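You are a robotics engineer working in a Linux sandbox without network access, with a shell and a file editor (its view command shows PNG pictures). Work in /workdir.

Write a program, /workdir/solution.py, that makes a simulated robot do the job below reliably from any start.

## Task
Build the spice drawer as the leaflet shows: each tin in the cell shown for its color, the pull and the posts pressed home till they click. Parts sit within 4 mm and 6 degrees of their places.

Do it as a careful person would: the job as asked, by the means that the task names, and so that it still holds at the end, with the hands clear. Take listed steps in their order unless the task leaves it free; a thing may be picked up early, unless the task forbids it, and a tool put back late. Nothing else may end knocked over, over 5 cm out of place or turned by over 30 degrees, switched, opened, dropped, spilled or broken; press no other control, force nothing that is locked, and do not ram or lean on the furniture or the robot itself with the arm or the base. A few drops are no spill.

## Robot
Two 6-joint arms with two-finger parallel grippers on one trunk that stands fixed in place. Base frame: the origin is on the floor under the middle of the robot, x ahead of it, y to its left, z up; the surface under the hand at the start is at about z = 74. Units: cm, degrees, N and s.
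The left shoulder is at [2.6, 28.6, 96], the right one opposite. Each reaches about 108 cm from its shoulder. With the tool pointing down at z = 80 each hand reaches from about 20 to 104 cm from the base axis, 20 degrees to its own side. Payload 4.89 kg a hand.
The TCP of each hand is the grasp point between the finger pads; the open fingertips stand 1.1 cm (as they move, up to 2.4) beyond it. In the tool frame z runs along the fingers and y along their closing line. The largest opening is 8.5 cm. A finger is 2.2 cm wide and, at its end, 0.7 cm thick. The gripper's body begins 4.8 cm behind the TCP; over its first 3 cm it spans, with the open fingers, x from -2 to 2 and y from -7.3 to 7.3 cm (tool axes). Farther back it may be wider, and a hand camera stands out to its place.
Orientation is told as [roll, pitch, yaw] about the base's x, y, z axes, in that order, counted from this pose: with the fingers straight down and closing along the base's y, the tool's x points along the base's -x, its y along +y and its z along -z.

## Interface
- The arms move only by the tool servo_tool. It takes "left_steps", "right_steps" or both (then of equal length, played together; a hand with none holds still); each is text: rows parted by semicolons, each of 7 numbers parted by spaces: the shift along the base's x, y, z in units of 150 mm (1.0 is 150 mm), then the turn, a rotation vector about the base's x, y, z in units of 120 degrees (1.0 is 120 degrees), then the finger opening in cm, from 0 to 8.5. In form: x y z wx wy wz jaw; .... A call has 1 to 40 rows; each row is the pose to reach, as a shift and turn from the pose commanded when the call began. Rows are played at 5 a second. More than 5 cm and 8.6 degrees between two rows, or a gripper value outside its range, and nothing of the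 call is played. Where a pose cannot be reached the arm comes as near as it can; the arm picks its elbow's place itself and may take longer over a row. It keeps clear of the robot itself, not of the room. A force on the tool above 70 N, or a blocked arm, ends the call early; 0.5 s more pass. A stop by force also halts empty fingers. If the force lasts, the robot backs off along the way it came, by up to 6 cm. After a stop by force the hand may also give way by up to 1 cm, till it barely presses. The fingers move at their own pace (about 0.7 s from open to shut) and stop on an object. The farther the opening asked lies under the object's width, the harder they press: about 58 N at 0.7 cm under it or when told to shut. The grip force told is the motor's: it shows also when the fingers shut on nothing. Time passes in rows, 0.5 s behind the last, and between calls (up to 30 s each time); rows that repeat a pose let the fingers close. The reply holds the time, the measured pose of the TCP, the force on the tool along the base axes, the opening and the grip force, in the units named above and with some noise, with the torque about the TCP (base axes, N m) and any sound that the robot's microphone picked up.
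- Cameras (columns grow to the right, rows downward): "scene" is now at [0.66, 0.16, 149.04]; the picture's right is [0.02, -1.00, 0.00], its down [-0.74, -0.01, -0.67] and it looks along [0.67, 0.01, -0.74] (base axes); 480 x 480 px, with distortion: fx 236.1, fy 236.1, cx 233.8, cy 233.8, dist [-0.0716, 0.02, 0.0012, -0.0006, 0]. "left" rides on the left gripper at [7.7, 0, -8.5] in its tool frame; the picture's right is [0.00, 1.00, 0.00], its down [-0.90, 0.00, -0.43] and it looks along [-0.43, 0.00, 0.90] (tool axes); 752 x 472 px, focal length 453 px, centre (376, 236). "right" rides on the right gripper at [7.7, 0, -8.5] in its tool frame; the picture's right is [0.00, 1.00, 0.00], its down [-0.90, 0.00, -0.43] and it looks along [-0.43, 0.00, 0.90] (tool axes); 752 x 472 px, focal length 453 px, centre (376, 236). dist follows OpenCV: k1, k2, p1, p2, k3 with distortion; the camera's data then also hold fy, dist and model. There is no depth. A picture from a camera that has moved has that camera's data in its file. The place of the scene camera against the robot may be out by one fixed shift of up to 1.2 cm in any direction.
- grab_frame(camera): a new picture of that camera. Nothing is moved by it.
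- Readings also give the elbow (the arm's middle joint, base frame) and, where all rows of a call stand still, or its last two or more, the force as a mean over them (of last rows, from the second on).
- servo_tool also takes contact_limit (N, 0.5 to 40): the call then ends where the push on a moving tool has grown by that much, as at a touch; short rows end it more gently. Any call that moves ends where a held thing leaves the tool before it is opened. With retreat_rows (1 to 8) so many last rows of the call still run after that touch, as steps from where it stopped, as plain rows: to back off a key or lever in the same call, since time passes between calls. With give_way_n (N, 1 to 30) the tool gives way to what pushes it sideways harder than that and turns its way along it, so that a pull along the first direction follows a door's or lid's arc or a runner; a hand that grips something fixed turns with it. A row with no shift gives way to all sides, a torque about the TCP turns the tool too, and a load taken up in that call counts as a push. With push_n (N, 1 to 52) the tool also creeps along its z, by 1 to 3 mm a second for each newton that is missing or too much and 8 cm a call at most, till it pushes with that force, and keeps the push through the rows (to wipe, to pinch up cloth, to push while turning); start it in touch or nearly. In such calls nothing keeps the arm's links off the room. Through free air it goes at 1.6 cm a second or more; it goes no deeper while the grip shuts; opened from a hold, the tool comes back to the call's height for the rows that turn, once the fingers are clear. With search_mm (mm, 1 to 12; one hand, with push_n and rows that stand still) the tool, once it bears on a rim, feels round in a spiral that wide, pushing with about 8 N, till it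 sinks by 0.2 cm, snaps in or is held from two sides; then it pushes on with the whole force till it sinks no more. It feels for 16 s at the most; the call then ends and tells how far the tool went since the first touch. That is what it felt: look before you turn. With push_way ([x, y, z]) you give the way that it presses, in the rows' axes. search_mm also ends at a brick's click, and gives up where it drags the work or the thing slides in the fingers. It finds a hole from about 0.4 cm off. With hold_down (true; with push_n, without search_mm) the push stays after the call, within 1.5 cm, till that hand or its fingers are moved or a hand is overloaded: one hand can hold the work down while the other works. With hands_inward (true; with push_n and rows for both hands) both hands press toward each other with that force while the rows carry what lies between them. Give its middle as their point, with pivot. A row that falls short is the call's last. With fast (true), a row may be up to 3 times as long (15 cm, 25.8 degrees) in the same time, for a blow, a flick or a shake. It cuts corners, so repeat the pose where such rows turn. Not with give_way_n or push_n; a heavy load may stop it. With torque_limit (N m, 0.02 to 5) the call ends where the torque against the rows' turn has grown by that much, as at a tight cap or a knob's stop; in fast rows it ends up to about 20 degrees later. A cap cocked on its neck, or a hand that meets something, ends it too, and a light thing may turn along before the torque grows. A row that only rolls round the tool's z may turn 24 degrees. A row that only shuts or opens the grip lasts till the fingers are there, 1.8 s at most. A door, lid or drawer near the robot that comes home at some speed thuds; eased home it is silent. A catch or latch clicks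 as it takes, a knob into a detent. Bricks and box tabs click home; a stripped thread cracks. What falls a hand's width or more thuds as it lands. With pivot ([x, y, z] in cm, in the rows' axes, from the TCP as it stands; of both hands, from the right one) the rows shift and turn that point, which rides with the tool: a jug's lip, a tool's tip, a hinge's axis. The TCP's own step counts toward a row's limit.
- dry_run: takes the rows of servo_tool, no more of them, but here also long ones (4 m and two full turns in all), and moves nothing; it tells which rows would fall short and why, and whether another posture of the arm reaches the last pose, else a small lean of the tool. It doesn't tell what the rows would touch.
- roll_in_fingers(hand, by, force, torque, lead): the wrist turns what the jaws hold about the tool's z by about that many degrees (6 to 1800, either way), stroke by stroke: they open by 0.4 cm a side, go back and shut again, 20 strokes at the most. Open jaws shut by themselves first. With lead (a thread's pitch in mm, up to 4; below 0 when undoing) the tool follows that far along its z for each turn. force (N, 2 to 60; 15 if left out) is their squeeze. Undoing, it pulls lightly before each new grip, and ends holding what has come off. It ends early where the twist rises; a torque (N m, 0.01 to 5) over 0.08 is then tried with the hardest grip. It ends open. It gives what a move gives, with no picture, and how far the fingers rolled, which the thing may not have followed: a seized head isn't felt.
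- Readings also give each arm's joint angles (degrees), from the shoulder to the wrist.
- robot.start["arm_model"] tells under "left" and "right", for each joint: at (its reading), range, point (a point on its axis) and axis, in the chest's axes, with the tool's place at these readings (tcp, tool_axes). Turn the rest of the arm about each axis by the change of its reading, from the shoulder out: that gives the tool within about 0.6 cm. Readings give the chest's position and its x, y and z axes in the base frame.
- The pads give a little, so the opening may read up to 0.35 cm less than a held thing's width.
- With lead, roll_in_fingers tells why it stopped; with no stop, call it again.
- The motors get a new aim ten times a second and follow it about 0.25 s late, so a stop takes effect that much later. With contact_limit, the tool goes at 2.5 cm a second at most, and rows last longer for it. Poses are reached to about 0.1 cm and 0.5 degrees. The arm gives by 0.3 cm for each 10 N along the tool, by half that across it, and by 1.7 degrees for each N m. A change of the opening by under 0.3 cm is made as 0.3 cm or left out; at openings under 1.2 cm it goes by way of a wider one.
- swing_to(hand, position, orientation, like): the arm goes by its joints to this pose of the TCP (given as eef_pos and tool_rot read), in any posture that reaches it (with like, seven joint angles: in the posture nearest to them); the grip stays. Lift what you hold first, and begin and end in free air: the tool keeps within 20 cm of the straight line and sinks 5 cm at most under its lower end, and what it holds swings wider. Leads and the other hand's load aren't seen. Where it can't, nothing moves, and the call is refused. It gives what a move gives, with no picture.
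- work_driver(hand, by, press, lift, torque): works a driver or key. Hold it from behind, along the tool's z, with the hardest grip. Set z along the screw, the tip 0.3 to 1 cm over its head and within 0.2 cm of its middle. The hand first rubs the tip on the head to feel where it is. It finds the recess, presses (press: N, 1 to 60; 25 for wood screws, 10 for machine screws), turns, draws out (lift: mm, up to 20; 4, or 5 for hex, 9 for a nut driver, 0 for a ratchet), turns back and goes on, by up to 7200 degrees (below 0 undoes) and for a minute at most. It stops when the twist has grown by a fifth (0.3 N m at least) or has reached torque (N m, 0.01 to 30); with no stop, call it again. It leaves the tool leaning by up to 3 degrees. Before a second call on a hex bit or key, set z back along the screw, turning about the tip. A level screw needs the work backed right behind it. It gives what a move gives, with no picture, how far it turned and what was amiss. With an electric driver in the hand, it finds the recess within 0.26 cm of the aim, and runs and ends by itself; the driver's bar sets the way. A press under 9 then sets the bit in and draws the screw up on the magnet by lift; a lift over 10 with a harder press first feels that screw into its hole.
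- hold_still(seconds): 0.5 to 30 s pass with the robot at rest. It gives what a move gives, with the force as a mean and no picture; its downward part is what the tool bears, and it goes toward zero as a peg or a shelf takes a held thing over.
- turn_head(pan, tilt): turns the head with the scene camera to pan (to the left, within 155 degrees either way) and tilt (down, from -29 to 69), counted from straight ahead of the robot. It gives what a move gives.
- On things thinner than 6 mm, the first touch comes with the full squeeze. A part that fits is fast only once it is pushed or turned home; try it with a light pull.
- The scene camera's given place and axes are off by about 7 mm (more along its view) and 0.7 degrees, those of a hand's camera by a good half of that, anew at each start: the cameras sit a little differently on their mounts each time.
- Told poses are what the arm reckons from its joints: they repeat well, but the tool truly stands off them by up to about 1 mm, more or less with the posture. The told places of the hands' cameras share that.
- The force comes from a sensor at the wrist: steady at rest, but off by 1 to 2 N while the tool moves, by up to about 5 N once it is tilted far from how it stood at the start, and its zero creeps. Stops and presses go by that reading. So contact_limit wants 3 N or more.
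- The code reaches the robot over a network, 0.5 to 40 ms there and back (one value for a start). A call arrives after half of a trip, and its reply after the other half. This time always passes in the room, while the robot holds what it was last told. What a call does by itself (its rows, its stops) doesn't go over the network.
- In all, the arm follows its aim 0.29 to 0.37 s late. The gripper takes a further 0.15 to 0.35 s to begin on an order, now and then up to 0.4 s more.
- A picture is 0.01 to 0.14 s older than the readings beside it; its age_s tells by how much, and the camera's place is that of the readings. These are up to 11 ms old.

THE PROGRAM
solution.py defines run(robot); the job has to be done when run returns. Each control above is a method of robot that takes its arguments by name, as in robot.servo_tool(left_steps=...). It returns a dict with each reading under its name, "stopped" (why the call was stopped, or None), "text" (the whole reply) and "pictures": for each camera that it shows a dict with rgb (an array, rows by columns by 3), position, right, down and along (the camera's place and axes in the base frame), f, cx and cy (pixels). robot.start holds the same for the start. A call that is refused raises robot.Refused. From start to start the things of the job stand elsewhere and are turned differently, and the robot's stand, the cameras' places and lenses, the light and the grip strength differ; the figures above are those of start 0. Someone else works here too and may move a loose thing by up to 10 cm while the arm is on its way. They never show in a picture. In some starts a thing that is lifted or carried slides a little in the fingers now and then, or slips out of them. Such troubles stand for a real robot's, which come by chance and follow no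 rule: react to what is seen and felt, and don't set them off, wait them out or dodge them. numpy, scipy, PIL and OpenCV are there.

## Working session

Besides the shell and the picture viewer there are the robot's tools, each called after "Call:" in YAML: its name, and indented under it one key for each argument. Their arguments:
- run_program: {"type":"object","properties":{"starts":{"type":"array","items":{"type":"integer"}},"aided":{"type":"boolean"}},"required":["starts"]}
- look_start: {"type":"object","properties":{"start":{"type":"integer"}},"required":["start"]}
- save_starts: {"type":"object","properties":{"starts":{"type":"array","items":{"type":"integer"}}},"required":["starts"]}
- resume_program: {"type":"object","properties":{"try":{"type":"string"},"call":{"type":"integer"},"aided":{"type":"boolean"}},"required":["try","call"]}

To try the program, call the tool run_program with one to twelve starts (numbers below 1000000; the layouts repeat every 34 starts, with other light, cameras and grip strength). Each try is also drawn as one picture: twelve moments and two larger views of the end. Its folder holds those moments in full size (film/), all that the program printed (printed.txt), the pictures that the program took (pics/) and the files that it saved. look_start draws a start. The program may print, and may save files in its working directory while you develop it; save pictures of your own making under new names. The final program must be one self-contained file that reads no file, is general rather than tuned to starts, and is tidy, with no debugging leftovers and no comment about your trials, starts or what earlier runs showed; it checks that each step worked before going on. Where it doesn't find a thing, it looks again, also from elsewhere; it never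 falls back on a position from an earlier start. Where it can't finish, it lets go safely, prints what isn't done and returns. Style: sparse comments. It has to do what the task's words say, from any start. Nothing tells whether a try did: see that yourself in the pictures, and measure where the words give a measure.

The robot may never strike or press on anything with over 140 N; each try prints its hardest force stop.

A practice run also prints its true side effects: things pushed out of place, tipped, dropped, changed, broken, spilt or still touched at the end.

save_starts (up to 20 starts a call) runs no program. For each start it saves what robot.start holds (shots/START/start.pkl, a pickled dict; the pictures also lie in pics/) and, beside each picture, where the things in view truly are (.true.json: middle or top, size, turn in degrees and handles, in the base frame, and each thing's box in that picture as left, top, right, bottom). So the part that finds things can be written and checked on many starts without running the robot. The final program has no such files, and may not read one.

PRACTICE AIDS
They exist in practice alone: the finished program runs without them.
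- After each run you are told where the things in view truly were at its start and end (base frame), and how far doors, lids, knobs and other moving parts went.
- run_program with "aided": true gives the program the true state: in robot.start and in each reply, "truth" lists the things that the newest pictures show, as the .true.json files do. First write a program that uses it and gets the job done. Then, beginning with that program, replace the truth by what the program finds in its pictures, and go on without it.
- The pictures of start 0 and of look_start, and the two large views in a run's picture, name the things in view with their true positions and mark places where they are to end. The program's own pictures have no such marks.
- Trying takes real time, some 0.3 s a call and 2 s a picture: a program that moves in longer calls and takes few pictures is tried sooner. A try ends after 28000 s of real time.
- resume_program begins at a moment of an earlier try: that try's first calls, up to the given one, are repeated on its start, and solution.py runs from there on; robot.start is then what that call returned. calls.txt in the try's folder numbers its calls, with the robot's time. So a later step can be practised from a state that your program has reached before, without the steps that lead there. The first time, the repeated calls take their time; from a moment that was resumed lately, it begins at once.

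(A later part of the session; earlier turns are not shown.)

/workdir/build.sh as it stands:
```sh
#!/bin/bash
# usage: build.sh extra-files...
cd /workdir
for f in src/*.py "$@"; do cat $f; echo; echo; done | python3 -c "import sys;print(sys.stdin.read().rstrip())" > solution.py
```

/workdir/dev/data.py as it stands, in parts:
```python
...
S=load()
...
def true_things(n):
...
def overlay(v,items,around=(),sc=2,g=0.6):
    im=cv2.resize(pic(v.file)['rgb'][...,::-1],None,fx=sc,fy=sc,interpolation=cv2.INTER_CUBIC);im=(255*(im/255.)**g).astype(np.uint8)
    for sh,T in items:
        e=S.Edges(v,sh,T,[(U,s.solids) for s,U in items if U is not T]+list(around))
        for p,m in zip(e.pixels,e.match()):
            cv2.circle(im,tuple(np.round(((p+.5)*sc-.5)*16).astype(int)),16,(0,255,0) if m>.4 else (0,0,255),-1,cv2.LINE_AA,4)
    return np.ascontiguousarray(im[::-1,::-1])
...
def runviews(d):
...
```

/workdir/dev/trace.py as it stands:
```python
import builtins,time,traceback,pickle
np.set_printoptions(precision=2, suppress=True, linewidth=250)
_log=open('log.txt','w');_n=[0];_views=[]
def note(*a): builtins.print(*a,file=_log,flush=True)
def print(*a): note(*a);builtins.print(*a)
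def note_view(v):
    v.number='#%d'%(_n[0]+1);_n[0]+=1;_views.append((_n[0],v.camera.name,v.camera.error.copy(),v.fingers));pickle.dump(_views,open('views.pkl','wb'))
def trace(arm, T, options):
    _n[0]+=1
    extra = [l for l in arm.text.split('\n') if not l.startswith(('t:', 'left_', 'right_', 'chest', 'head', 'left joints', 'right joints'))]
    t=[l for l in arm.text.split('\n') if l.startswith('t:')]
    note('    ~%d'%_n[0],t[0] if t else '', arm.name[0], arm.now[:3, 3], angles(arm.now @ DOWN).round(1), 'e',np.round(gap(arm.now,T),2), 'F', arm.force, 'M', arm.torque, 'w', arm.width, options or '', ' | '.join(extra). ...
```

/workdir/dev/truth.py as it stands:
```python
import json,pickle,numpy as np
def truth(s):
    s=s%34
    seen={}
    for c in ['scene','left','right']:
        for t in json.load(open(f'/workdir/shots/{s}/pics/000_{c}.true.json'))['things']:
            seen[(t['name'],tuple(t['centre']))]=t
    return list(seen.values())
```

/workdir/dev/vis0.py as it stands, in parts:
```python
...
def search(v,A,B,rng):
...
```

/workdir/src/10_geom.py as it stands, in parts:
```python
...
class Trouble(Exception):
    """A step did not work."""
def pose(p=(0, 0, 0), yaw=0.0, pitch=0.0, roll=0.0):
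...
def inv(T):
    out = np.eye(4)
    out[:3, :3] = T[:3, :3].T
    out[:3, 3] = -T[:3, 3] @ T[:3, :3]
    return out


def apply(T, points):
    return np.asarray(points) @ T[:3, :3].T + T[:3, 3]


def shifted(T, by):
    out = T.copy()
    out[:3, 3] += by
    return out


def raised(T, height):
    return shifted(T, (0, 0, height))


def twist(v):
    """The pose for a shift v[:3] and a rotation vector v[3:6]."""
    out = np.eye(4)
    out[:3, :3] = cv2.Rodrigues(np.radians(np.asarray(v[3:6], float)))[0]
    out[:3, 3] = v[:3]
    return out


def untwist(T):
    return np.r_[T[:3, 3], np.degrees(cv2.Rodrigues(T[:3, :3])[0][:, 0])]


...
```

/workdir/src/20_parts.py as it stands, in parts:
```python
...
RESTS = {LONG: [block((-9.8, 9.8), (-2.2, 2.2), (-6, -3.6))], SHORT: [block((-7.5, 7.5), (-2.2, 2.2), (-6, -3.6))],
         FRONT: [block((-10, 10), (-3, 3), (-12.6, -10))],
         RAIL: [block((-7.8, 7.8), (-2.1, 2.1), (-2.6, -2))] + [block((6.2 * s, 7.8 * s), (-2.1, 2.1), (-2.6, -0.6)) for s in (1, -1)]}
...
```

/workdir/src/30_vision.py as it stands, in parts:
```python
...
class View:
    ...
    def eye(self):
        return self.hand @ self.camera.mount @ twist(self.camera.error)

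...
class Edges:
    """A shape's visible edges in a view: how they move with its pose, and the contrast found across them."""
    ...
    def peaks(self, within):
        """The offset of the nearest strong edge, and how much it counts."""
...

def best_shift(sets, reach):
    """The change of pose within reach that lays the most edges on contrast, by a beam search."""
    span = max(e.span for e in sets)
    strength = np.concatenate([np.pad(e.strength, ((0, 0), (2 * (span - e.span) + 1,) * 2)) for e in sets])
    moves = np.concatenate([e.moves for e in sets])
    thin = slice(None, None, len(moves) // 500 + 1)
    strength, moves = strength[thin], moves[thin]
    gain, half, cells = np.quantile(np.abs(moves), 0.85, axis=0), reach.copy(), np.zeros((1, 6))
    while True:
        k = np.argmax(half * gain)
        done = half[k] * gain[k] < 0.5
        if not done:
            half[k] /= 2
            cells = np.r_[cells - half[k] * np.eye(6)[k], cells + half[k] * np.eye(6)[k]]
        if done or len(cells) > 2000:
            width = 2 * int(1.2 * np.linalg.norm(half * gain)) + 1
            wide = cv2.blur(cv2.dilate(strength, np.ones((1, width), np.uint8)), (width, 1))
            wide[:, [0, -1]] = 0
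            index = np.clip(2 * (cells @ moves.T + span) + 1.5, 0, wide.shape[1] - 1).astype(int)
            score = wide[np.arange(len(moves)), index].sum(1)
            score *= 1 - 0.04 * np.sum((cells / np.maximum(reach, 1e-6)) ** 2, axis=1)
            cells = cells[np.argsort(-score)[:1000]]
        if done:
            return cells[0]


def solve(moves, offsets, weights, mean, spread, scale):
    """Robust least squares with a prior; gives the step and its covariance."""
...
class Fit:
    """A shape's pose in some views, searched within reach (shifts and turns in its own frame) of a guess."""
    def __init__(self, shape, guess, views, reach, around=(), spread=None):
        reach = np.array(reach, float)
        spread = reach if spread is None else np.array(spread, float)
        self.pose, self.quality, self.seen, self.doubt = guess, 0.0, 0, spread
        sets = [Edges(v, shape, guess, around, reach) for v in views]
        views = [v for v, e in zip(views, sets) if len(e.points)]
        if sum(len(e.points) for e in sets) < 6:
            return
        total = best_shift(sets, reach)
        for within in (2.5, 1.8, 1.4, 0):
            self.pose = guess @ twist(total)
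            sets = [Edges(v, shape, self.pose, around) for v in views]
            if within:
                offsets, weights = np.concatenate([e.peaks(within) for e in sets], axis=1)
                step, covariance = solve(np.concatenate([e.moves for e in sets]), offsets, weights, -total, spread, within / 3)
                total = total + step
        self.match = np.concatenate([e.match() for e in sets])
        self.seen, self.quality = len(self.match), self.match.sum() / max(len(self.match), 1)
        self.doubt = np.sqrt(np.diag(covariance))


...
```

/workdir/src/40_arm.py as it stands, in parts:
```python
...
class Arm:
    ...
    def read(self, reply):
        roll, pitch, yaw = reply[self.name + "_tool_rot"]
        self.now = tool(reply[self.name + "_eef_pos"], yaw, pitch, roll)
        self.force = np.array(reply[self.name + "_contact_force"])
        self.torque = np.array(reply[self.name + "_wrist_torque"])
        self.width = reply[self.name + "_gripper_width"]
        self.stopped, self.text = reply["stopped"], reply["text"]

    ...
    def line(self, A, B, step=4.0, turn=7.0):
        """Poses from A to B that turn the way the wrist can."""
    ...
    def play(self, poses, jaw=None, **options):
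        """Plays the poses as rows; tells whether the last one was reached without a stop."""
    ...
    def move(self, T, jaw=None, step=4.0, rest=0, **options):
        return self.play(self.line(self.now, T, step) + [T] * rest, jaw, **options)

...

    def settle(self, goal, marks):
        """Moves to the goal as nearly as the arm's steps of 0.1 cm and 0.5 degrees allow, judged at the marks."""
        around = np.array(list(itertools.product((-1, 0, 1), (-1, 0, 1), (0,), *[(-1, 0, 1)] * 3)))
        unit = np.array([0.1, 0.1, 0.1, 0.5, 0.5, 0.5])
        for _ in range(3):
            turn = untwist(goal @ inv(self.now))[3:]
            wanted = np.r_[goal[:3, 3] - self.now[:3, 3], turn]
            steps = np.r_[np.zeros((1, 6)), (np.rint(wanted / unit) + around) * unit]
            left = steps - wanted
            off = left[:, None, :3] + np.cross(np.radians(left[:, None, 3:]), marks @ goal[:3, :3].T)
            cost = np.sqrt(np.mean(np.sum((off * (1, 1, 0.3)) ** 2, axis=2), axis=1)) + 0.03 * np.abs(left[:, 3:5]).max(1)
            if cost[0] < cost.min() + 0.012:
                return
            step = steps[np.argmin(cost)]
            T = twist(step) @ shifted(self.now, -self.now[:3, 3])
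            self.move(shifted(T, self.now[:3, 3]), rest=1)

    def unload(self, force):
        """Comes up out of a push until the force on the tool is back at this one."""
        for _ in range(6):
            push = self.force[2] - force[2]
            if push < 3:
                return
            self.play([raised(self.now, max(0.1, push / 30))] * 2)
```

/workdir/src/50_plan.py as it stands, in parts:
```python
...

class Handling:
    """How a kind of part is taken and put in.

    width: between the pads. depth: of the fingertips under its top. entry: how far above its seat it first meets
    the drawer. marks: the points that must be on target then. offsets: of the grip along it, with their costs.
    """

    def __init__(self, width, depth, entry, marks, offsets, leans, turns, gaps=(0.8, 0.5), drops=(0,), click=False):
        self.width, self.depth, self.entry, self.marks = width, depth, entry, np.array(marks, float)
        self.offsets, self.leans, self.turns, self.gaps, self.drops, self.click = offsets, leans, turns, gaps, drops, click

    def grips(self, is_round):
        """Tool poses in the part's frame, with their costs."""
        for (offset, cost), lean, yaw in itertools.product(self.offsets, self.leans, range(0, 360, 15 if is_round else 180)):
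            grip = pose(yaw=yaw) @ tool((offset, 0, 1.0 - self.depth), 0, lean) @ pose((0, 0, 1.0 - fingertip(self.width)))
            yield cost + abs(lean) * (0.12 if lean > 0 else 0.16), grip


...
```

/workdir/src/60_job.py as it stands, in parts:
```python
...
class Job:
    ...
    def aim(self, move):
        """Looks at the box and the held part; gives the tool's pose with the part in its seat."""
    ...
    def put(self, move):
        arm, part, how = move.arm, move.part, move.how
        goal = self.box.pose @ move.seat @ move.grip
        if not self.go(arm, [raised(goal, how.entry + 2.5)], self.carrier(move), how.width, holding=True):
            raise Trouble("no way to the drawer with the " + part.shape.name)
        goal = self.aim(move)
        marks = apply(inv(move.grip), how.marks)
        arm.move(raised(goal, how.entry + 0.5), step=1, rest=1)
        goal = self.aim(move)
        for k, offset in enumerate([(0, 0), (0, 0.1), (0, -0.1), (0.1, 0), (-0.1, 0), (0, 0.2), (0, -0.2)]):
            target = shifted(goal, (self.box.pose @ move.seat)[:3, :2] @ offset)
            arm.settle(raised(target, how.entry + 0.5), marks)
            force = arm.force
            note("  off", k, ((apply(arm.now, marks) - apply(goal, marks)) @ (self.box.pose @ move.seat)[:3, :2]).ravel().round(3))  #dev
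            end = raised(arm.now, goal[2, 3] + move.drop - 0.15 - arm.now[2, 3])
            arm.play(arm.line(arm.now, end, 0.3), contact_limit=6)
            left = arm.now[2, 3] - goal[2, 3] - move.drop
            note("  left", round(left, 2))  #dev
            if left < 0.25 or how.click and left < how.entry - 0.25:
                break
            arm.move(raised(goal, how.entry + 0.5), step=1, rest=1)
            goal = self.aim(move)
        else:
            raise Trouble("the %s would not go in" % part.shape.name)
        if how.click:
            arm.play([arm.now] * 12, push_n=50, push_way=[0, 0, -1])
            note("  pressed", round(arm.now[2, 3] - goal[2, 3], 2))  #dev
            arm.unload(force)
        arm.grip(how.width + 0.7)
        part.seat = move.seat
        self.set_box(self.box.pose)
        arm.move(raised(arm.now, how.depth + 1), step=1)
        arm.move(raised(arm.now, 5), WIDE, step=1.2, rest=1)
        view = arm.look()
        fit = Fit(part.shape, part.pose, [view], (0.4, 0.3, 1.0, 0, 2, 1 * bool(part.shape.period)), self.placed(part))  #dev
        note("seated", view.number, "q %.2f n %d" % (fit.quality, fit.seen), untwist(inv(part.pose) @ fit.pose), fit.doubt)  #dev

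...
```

View /workdir/tmp/v.png

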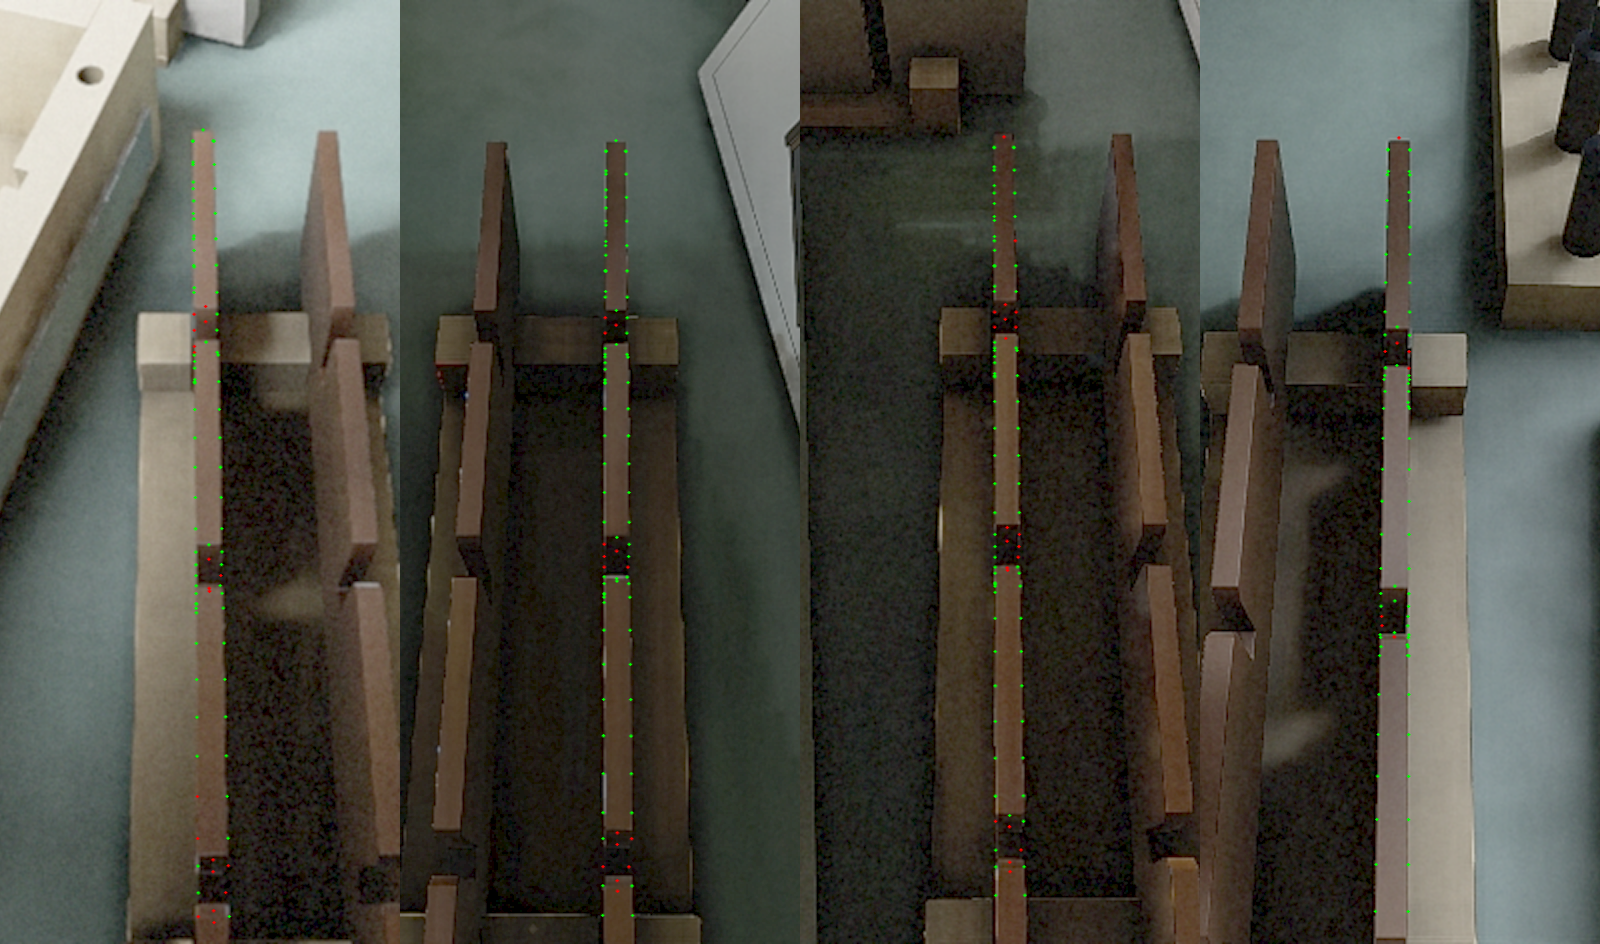

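```bash
cd /workdir; python3 - <<'E'
import re
s=open('src/30_vision.py').read()
old=s[s.index("    thin = slice(None, None, len(moves) // 500 + 1)"):s.index("    while True:\n        k = np.argmax(half * gain)")]
new='''    scaled = moves * reach
    weights = np.sum(scaled @ np.linalg.inv(scaled.T @ scaled + 10 * np.eye(6)) * scaled, axis=1)
    weights = np.clip(weights / max(weights.mean(), 1e-9), 0.5, 5)
    thin = slice(None, None, len(moves) // 500 + 1)
    strength, moves, weights = strength[thin], moves[thin], weights[thin]
    gain, half, cells = (weights @ moves ** 4 / weights.sum()) ** 0.25, reach.copy(), np.zeros((1, 6))
'''
s=s.replace(old,new).replace("score = wide[np.arange(len(moves)), index].sum(1)","score = wide[np.arange(len(moves)), index] @ weights")
open('src/30_vision.py','w').write(s)
E
cd dev; cat > t_ih.py <<'E'
from data import *
ims=[]
for s,n,m in ((17,39,48),(19,54,63),(4,88,97),(32,39,48)):
    V=runviews(f'/workdir/runs/011_start{s}');v=V[n]
    L=[T for sh,T in true_things(s) if sh is S.LONG];T=min(L,key=lambda T:np.linalg.norm(T[:3,3]-v.hand[:3,3]))
    rest=[(T,S.RESTS[S.LONG])]
    for dx in (-.8,-.3,0,.4,1):
        f=S.Fit(S.LONG,T@S.pose((dx,.2,0),1),[v],(2,1.2,0,0,0,4),rest);print(s,S.untwist(S.inv(T)@f.pose),round(f.quality,2))
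    grip=S.inv(f.pose)@V[n+4].hand;print('grip',grip[:3,3])
    for k in (n+4,m):
        v=V[k];G=v.hand@S.inv(grip)
        for reach in ((.3,.2,.15,0,.5,.5),(1.5,.2,1,0,6,.5)):
            f=S.Fit(S.LONG,G,[v],reach);print('   ',k,S.untwist(S.inv(G)@f.pose),round(f.quality,2))
    f=S.Fit(S.LONG,G,[v],(.1,.2,.05,0,.1,.5))
    ims.append(overlay(v,[(S.LONG,f.pose)],sc=2,g=.5)[:,752-150:752+150])
cv2.imwrite('/workdir/tmp/v.png',np.hstack(ims))
E
python3 t_ih.py
```

```text
17 [-0.06 -0.01 -0.   -0.   -0.    0.16] 0.77
17 [-0.06 -0.01 -0.   -0.   -0.    0.16] 0.77
17 [-0.07 -0.01 -0.   -0.   -0.    0.16] 0.77
17 [-0.06 -0.01 -0.   -0.   -0.    0.16] 0.77
17 [-0.06 -0.01 -0.   -0.   -0.    0.16] 0.77
grip [-0.52  0.04 -0.05]
    43 [-0.04 -0.06 -0.09  0.    0.09  0.35] 0.67
    43 [-0.04 -0.06 -0.09  0.    0.11  0.33] 0.67
    48 [-0.04 -0.05 -0.12 -0.    0.29 -0.02] 0.71
    48 [-0.04 -0.04 -0.12 -0.    0.64 -0.04] 0.72
19 [-0.06 -0.07 -0.    0.   -0.    0.06] 0.76
19 [-0.06 -0.07 -0.    0.   -0.    0.06] 0.76
19 [-0.06 -0.07 -0.    0.   -0.    0.06] 0.76
19 [-0.06 -0.07 -0.    0.   -0.    0.06] 0.76
19 [-0.06 -0.07 -0.    0.   -0.    0.06] 0.76
grip [ 0.65  0.03 -0.1 ]
    58 [-0.01 -0.08  0.01  0.   -0.06 -0.  ] 0.62
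    58 [-0.01 -0.08  0.01  0.   -0.16  0.  ] 0.62
    63 [-0.07 -0.02 -0.07  0.    0.6  -0.3 ] 0.68
    63 [-0.09 -0.02 -0.09  0.    2.14 -0.22] 0.72
4 [-0.07 -0.17  0.   -0.    0.    0.  ] 0.77
4 [-0.07 -0.17  0.   -0.    0.    0.  ] 0.77
4 [-0.07 -0.17  0.   -0.    0.    0.  ] 0.77
4 [-0.07 -0.17  0.   -0.    0.   -0.  ] 0.77
4 [ 0.64 -0.16  0.   -0.   -0.    0.01] 0.75
grip [-0.19  0.02 -0.09]
    92 [ 0.02 -0.12  0.1  -0.   -0.12 -0.2 ] 0.44
    92 [-0.66 -0.12  0.22  0.    0.03 -0.2 ] 0.47
    97 [ 0.28 -0.11  0.04 -0.   -0.09 -0.13] 0.52
    97 [-0.7  -0.11  0.18 -0.    2.2  -0.1 ] 0.73
32 [-0.03  0.12 -0.   -0.    0.    0.28] 0.82
32 [-0.03  0.12 -0.   -0.    0.    0.26] 0.82
32 [-0.03  0.12 -0.   -0.    0.    0.26] 0.82
32 [-0.03  0.12 -0.   -0.    0.    0.26] 0.82
32 [-0.03  0.12 -0.   -0.    0.    0.27] 0.82
grip [ 1.73  0.21 -0.08]
    43 [-0.    0.18  0.01 -0.   -0.12 -0.1 ] 0.67
    43 [-0.    0.19  0.01 -0.   -0.08 -0.08] 0.67
    48 [-0.01  0.18 -0.03 -0.   -0.11 -0.15] 0.75
    48 [ 0.    0.17 -0.04 -0.   -2.06 -0.22] 0.74
```

View /workdir/tmp/v.png

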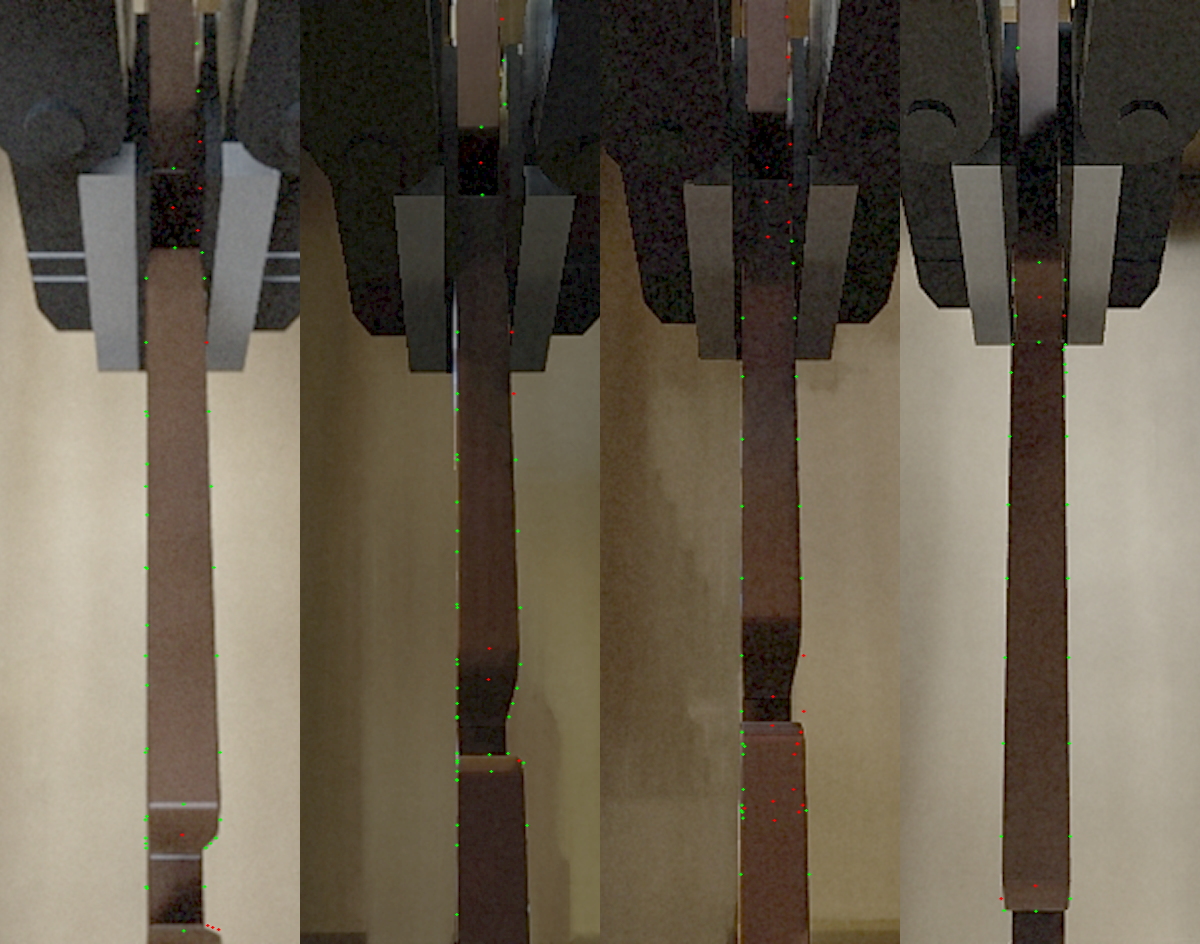

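```bash
cd /workdir; python3 - <<'E'
s=open('src/30_vision.py').read()
s=s.replace('''def best_shift(sets, reach):
    """The change of pose within reach that lays the most edges on contrast, by a beam search."""''','''def best_shift(sets, reach, start):
    """The change of pose within reach that lays the most edges on contrast, by a beam search.

    The edges were taken with the change start already made.
    """''')
s=s.replace("index = np.clip(2 * (cells @ moves.T + span) + 1.5","index = np.clip(2 * ((cells - start) @ moves.T + span) + 1.5")
old=s[s.index("        sets = [Edges(v, shape, guess, around, reach) for v in views]"):s.index("        self.match = np.concatenate")]
new='''        self.match, total = np.zeros(0), np.zeros(6)
        for _ in range(2):
            sets = [Edges(v, shape, guess @ twist(total), around, reach + np.abs(total)) for v in views]
            views = [v for v, e in zip(views, sets) if len(e.points)]
            if sum(len(e.points) for e in sets) < 6:
                return
            total = best_shift(sets, reach, total)
        for within in (2.5, 1.8, 1.4, 0):
            self.pose = guess @ twist(total)
            sets = [Edges(v, shape, self.pose, around) for v in views]
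            if within:
                offsets, weights = np.concatenate([e.peaks(within) for e in sets], axis=1)
                step, covariance = solve(np.concatenate([e.moves for e in sets]), offsets, weights, -total, spread, within / 3)
                total = total + step
'''
s=s.replace(old,new)
open('src/30_vision.py','w').write(s)

s=open('src/40_arm.py').read()
old=s[s.index("    def settle(self"):s.index("    def unload(")]
new='''    def feel(self):
        """The force and torque on the tool at rest."""
        self.read(self.robot.hold_still(seconds=0.5))
        trace(self, self.now, 'feel')  #dev
        return np.r_[self.force, self.torque]

    def settle(self, goal):
        """Moves to the goal as nearly as the arm's steps of 0.1 cm and 0.5 degrees allow."""
        unit = np.repeat([0.1, 0.5], 3)
        for _ in range(3):
            wanted = np.r_[goal[:3, 3] - self.now[:3, 3], untwist(goal @ inv(self.now))[3:]]
            if np.all(np.abs(wanted) < 0.62 * unit):
                return
            turned = twist(np.rint(wanted / unit) * unit) @ shifted(self.now, -self.now[:3, 3])
            self.move(shifted(turned, self.now[:3, 3]), step=1, rest=1)

'''
s=s.replace(old,new)
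open('src/40_arm.py','w').write(s)

s=open('src/60_job.py').read()
old=s[s.index("        marks = apply(inv(move.grip), how.marks)"):s.index("        if how.click:\n            arm.play([arm.now] * 12")]
new='''        marks = apply(inv(move.grip), how.marks)
        arm.move(raised(goal, how.entry + 0.5), step=1, rest=1)
        axes = (self.box.pose @ move.seat)[:3, :2]
        for attempt in range(2):
            goal = self.aim(move)
            arm.settle(raised(goal, how.entry + 0.5))
            free = arm.feel()
            force = free[:3]
            note("  off", ((apply(arm.now, marks) - apply(goal, marks)) @ axes).ravel().round(3))  #dev
            low = raised(arm.now, goal[2, 3] + how.entry - 0.35 - arm.now[2, 3])
            arm.move(low, step=0.3)
            for pattern in how.sweeps + [None]:
                load = arm.feel() - free
                note("  load", load[:2] @ axes[:2], load[2], load[3:5] @ axes[:2], load[5])  #dev
                if load[2] < 1.0 or pattern is None:
                    break
                arm.play([shifted(low, axes @ p) for p in pattern])
            if load[2] < 2.5:
                end = raised(arm.now, goal[2, 3] + move.drop - 0.15 - arm.now[2, 3])
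                arm.play(arm.line(arm.now, end, 0.3), contact_limit=8)
                left = arm.now[2, 3] - goal[2, 3] - move.drop
                note("  left", round(left, 2))  #dev
                if left < 0.25 or how.click and left < how.entry - 0.25:
                    break
            arm.move(raised(goal, how.entry + 0.5), step=1, rest=1)
        else:
            raise Trouble("the %s would not go in" % part.shape.name)
'''
s=s.replace(old,new)
open('src/60_job.py','w').write(s)

s=open('src/50_plan.py').read()
s=s.replace("self.gaps, self.drops, self.click = offsets, leans, turns, gaps, drops, click\n","""self.gaps, self.drops, self.click = offsets, leans, turns, gaps, drops, click
        self.sweeps = [sweep(0, 0.3), sweep(0.15, 0.3), sweep(-0.15, 0.3), sweep(0.3, 0.4), sweep(-0.3, 0.4)]
""")
s=s.replace('''class Handling:''','''def sweep(along, across):
    """Offsets that take a part to and fro across its slot and back to the middle."""
    side = np.arange(0.1, across + 0.01, 0.1)
    out = np.r_[side, side[-1], side[-2::-1], 0]
    return [(along, y) for y in np.r_[0, out, -out]] + [(0, 0)]


class Handling:''')
open('src/50_plan.py','w').write(s)
s=open('dev/trace.py').read()
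s=s.replace("v.fingers));","v.fingers,v.tone));_m[v.camera.name]=v.camera.mount;pickle.dump(_m,open('mounts.pkl','wb'));").replace("_views=[]","_views=[];_m={}")
open('dev/trace.py','w').write(s)
E
cd dev; python3 t_ih.py | sed -n '21,30p'; cd ..; ./build.sh dev/trace.py
```

```text
4 [-0.07 -0.17  0.   -0.    0.    0.  ] 0.77
4 [-0.07 -0.17  0.   -0.    0.    0.  ] 0.77
4 [-0.07 -0.17  0.   -0.    0.    0.  ] 0.77
4 [-0.07 -0.17  0.   -0.    0.   -0.  ] 0.77
4 [-0.07 -0.17  0.   -0.    0.    0.  ] 0.77
grip [ 0.52  0.02 -0.09]
    92 [-0.01 -0.1  -0.09 -0.    0.08 -0.13] 0.51
    92 [ 0.   -0.09  0.17 -0.    2.41 -0.16] 0.45
    97 [-0.11 -0.11  0.05 -0.    0.07 -0.06] 0.6
    97 [ 0.01 -0.11  0.19 -0.    2.05 -0.02] 0.67
```

Call:
run_program:
  starts: [4,17,19,32]

```text
start 4: the program ran to its end; ended at 378 s after 201 calls; force stops 0; side effects: sp front is still touched; picture: runs/012_start4/film.png
truly, at the start (base frame, cm): spice drawer box middle [69.9, -3.7, 77.1], turned -86.0 degrees; long divider middle [87.2, -5.3, 77.3], turned -92.0 degrees; long divider middle [90.8, -5.4, 77.3], turned -92.0 degrees; short divider middle [73.9, 38.0, 77.3], turned 4.0 degrees; short divider middle [74.2, 34.2, 77.3], turned 4.0 degrees; short divider middle [74.5, 30.4, 77.3], turned 4.0 degrees; slotted drawer front middle [76.3, 16.9, 80.6], turned -92.0 degrees; paprika tin middle [69.5, -34.9, 77.9], turned -105.0 degrees; basil tin middle [68.5, -24.5, 77.9], turned -101.0 degrees; curry tin middle [53.2, -26.5, 77.9], turned 11.0 degrees; salt tin middle [79.8, -54.4, 77.9], turned 47.0 degrees; gallery rail middle [72.0, -41.7, 76.1], turned 0.0 degrees; gallery rail middle [72.0, -45.9, 76.1], turned 0.0 degrees; edge pull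 middle [92.7, 42.5, 74.9], turned 23.0 degrees; rail post middle [85.1, -24.1, 78.1], turned -91.0 degrees; rail post middle [85.0, -28.3, 78.1], turned -91.0 degrees
truly, at the end (base frame, cm): spice drawer box middle [69.9, -3.7, 77.1], turned -86.0 degrees; long divider middle [66.6, -4.5, 77.5], turned -86.0 degrees; long divider middle [73.2, -4.0, 77.5], turned -86.0 degrees; short divider middle [69.5, 2.3, 77.5], turned 4.0 degrees; short divider middle [69.9, -4.3, 77.5], turned 4.0 degrees; short divider middle [70.4, -10.9, 77.5], turned 4.0 degrees; slotted drawer front middle [68.9, 11.5, 86.2], turned -86.0 degrees; paprika tin middle [69.5, -34.9, 77.9], turned -105.0 degrees; basil tin middle [68.5, -24.5, 77.9], turned -101.0 degrees; curry tin middle [53.2, -26.5, 77.9], turned 11.0 degrees; salt tin middle [79.8, -54.4, 77.9], turned 47.0 degrees; gallery rail middle [72.0, -41.7, 76.1], turned 0.0 degrees; gallery rail middle [72.0, -45.9, 76.1], turned 0.0 degrees; edge pull middle [92.7, 42.5, 74.9], turned 23.0 degrees; rail post middle [85.1, -24.1, 78.1], turned -91.0 degrees; rail post middle [85.0, -28.3, 78.1], turned -91.0 degrees
Not done: the box is not where it was

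start 17: the program ran to its end; ended at 120 s after 62 calls; force stops 0; side effects: sp long0 is still touched; picture: runs/012_start17/film.png
truly, at the start (base frame, cm): spice drawer box middle [67.0, 1.5, 77.1], turned -91.0 degrees; long divider middle [85.3, -1.9, 77.3], turned -73.0 degrees; long divider middle [88.8, -0.9, 77.3], turned -73.0 degrees; short divider middle [65.4, 41.4, 77.3], turned 21.0 degrees; short divider middle [66.7, 37.8, 77.3], turned 21.0 degrees; short divider middle [68.0, 34.3, 77.3], turned 21.0 degrees; slotted drawer front middle [67.6, 22.8, 80.6], turned -94.0 degrees; paprika tin middle [74.9, -21.4, 77.9], turned -114.0 degrees; basil tin middle [96.4, -25.5, 77.9], turned -142.0 degrees; curry tin middle [59.3, -25.5, 77.9], turned -42.0 degrees; salt tin middle [66.8, -49.2, 77.9], turned -134.0 degrees; gallery rail middle [74.0, -36.7, 76.1], turned 0.0 degrees; gallery rail middle [74.0, -40.9, 76.1], turned 0.0 degrees; edge pull middle [93.4, 42.6, 74.9], turned 118.0 degrees; rail post middle [85.8, -18.1, 78.1], turned -92.0 degrees; rail post middle [85.6, -22.3, 78.1], turned -92.0 degrees
truly, at the end (base frame, cm): spice drawer box middle [67.0, 1.7, 77.1], turned -91.0 degrees; long divider middle [63.7, 1.3, 83.3], turned -91.0 degrees; long divider middle [88.8, -0.9, 77.3], turned -73.0 degrees; short divider middle [65.4, 41.4, 77.3], turned 21.0 degrees; short divider middle [66.7, 37.8, 77.3], turned 21.0 degrees; short divider middle [68.0, 34.3, 77.3], turned 21.0 degrees; slotted drawer front middle [67.6, 22.8, 80.6], turned -94.0 degrees; paprika tin middle [74.9, -21.4, 77.9], turned -114.0 degrees; basil tin middle [96.4, -25.5, 77.9], turned -142.0 degrees; curry tin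 middle [59.3, -25.5, 77.9], turned -42.0 degrees; edge pull middle [93.4, 42.6, 74.9], turned 118.0 degrees; rail post middle [85.8, -18.1, 78.1], turned -92.0 degrees; slotted rest middle [67.6, 22.8, 75.2], turned -4.0 degrees; slotted rest middle [87.0, -1.4, 75.2], turned -73.0 degrees; drilled block middle [85.5, -24.4, 75.2], turned -92.0 degrees; slotted rest middle [66.7, 37.8, 75.2], turned 21.0 degrees
Not done: the long divider would not go in

start 19: the program ran to its end; ended at 292 s after 155 calls; force stops 0; side effects: sp cross2 is still touched; picture: runs/012_start19/film.png
truly, at the start (base frame, cm): spice drawer box middle [53.3, -42.9, 77.1], turned -136.0 degrees; long divider middle [66.8, -54.3, 77.3], turned -142.0 degrees; long divider middle [69.0, -57.1, 77.3], turned -142.0 degrees; short divider middle [85.5, -15.8, 77.3], turned -16.0 degrees; short divider middle [84.5, -19.4, 77.3], turned -16.0 degrees; short divider middle [83.4, -23.1, 77.3], turned -16.0 degrees; slotted drawer front middle [70.5, -27.3, 80.6], turned -125.0 degrees; paprika tin middle [26.5, -60.8, 77.9], turned -165.0 degrees; basil tin middle [23.5, -85.3, 77.9], turned 95.0 degrees; curry tin middle [35.3, -55.9, 77.9], turned -131.0 degrees; salt tin middle [57.1, -82.3, 77.9], turned -145.0 degrees; gallery rail middle [33.2, -78.3, 76.1], turned -44.0 degrees; gallery rail middle [30.3, -81.3, 76.1], turned -44.0 degrees; edge pull middle [97.2, -39.3, 74.9], turned 167.0 degrees; rail post middle [47.0, -63.8, 78.1], turned -115.0 degrees; rail post middle [45.2, -67.6, 78.1], turned -115.0 degrees
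truly, at the end (base frame, cm): spice drawer box middle [53.3, -42.5, 77.1], turned -135.0 degrees; long divider middle [55.3, -45.2, 77.5], turned -135.0 degrees; long divider middle [50.6, -40.5, 77.5], turned -135.0 degrees; short divider middle [57.6, -38.2, 77.5], turned -45.0 degrees; short divider middle [84.5, -19.3, 77.3], turned -16.0 degrees; short divider middle [53.2, -42.8, 84.6], turned -45.0 degrees; slotted drawer front middle [70.5, -27.3, 80.6], turned -125.0 degrees; paprika tin middle [26.5, -60.8, 77.9], turned -165.0 degrees; basil tin middle [23.5, -85.3, 77.9], turned 95.0 degrees; curry tin middle [35.3, -55.9, 77.9], turned -131.0 degrees; salt tin middle [57.1, -82.3, 77.9], turned -145.0 degrees; gallery rail middle [33.2, -78.3, 76.1], turned -44.0 degrees; gallery rail middle [30.3, -81.3, 76.1], turned -44.0 degrees; edge pull middle [97.2, -39.3, 74.9], turned 167.0 degrees; rail post middle [47.0, -63.8, 78.1], turned -115.0 degrees; rail post middle [45.2, -67.6, 78.1], turned -115.0 degrees
Not done: the short divider would not go in

start 32: the program ran to its end; ended at 172 s after 81 calls; force stops 0; side effects: sp long0 is still touched; picture: runs/012_start32/film.png
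truly, at the start (base frame, cm): spice drawer box middle [68.6, 4.9, 77.1], turned -90.0 degrees; long divider middle [86.7, -1.2, 77.3], turned -88.0 degrees; long divider middle [90.3, -1.1, 77.3], turned -88.0 degrees; short divider middle [76.9, 44.1, 77.3], turned -19.0 degrees; short divider middle [75.7, 40.5, 77.3], turned -19.0 degrees; short divider middle [74.5, 36.9, 77.3], turned -19.0 degrees; slotted drawer front middle [74.0, 27.2, 80.6], turned -90.0 degrees; paprika tin middle [71.4, -48.0, 77.9], turned -136.0 degrees; basil tin middle [71.9, -23.7, 77.9], turned -84.0 degrees; curry tin middle [63.5, -18.6, 77.9], turned -84.0 degrees; salt tin middle [62.4, -27.8, 77.9], turned -143.0 degrees; gallery rail middle [75.1, -36.1, 76.1], turned -2.0 degrees; gallery rail middle [75.0, -40.3, 76.1], turned -2.0 degrees; edge pull middle [95.7, 29.7, 74.9], turned 148.0 degrees; rail post middle [81.5, -14.4, 78.1], turned -89.0 degrees; rail post middle [81.6, -18.6, 78.1], turned -89.0 degrees
truly, at the end (base frame, cm): spice drawer box middle [68.4, 4.3, 77.1], turned -90.0 degrees; long divider middle [65.6, 4.6, 84.1], turned -90.0 degrees; long divider middle [90.5, -1.1, 77.3], turned -88.0 degrees; short divider middle [76.9, 44.1, 77.3], turned -19.0 degrees; short divider middle [75.7, 40.5, 77.3], turned -19.0 degrees; short divider middle [74.5, 36.9, 77.3], turned -19.0 degrees; slotted drawer front middle [74.0, 27.2, 80.6], turned -90.0 degrees; basil tin middle [71.9, -23.7, 77.9], turned -84.0 degrees; curry tin middle [63.5, -18.6, 77.9], turned -84.0 degrees; salt tin middle [62.4, -27.8, 77.9], turned -143.0 degrees; edge pull middle [95.7, 29.7, 74.9], turned 148.0 degrees; rail post middle [81.5, -14.4, 78.1], turned -89.0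 degrees; rail post middle [81.6, -18.6, 78.1], turned -89.0 degrees; rail post middle [81.7, -22.8, 78.1], turned -89.0 degrees; slotted rest middle [88.7, -1.1, 75.2], turned -88.0 degrees; slotted rest middle [74.0, 27.2, 75.2], turned 0.0 degrees
Not done: the long divider would not go in
```

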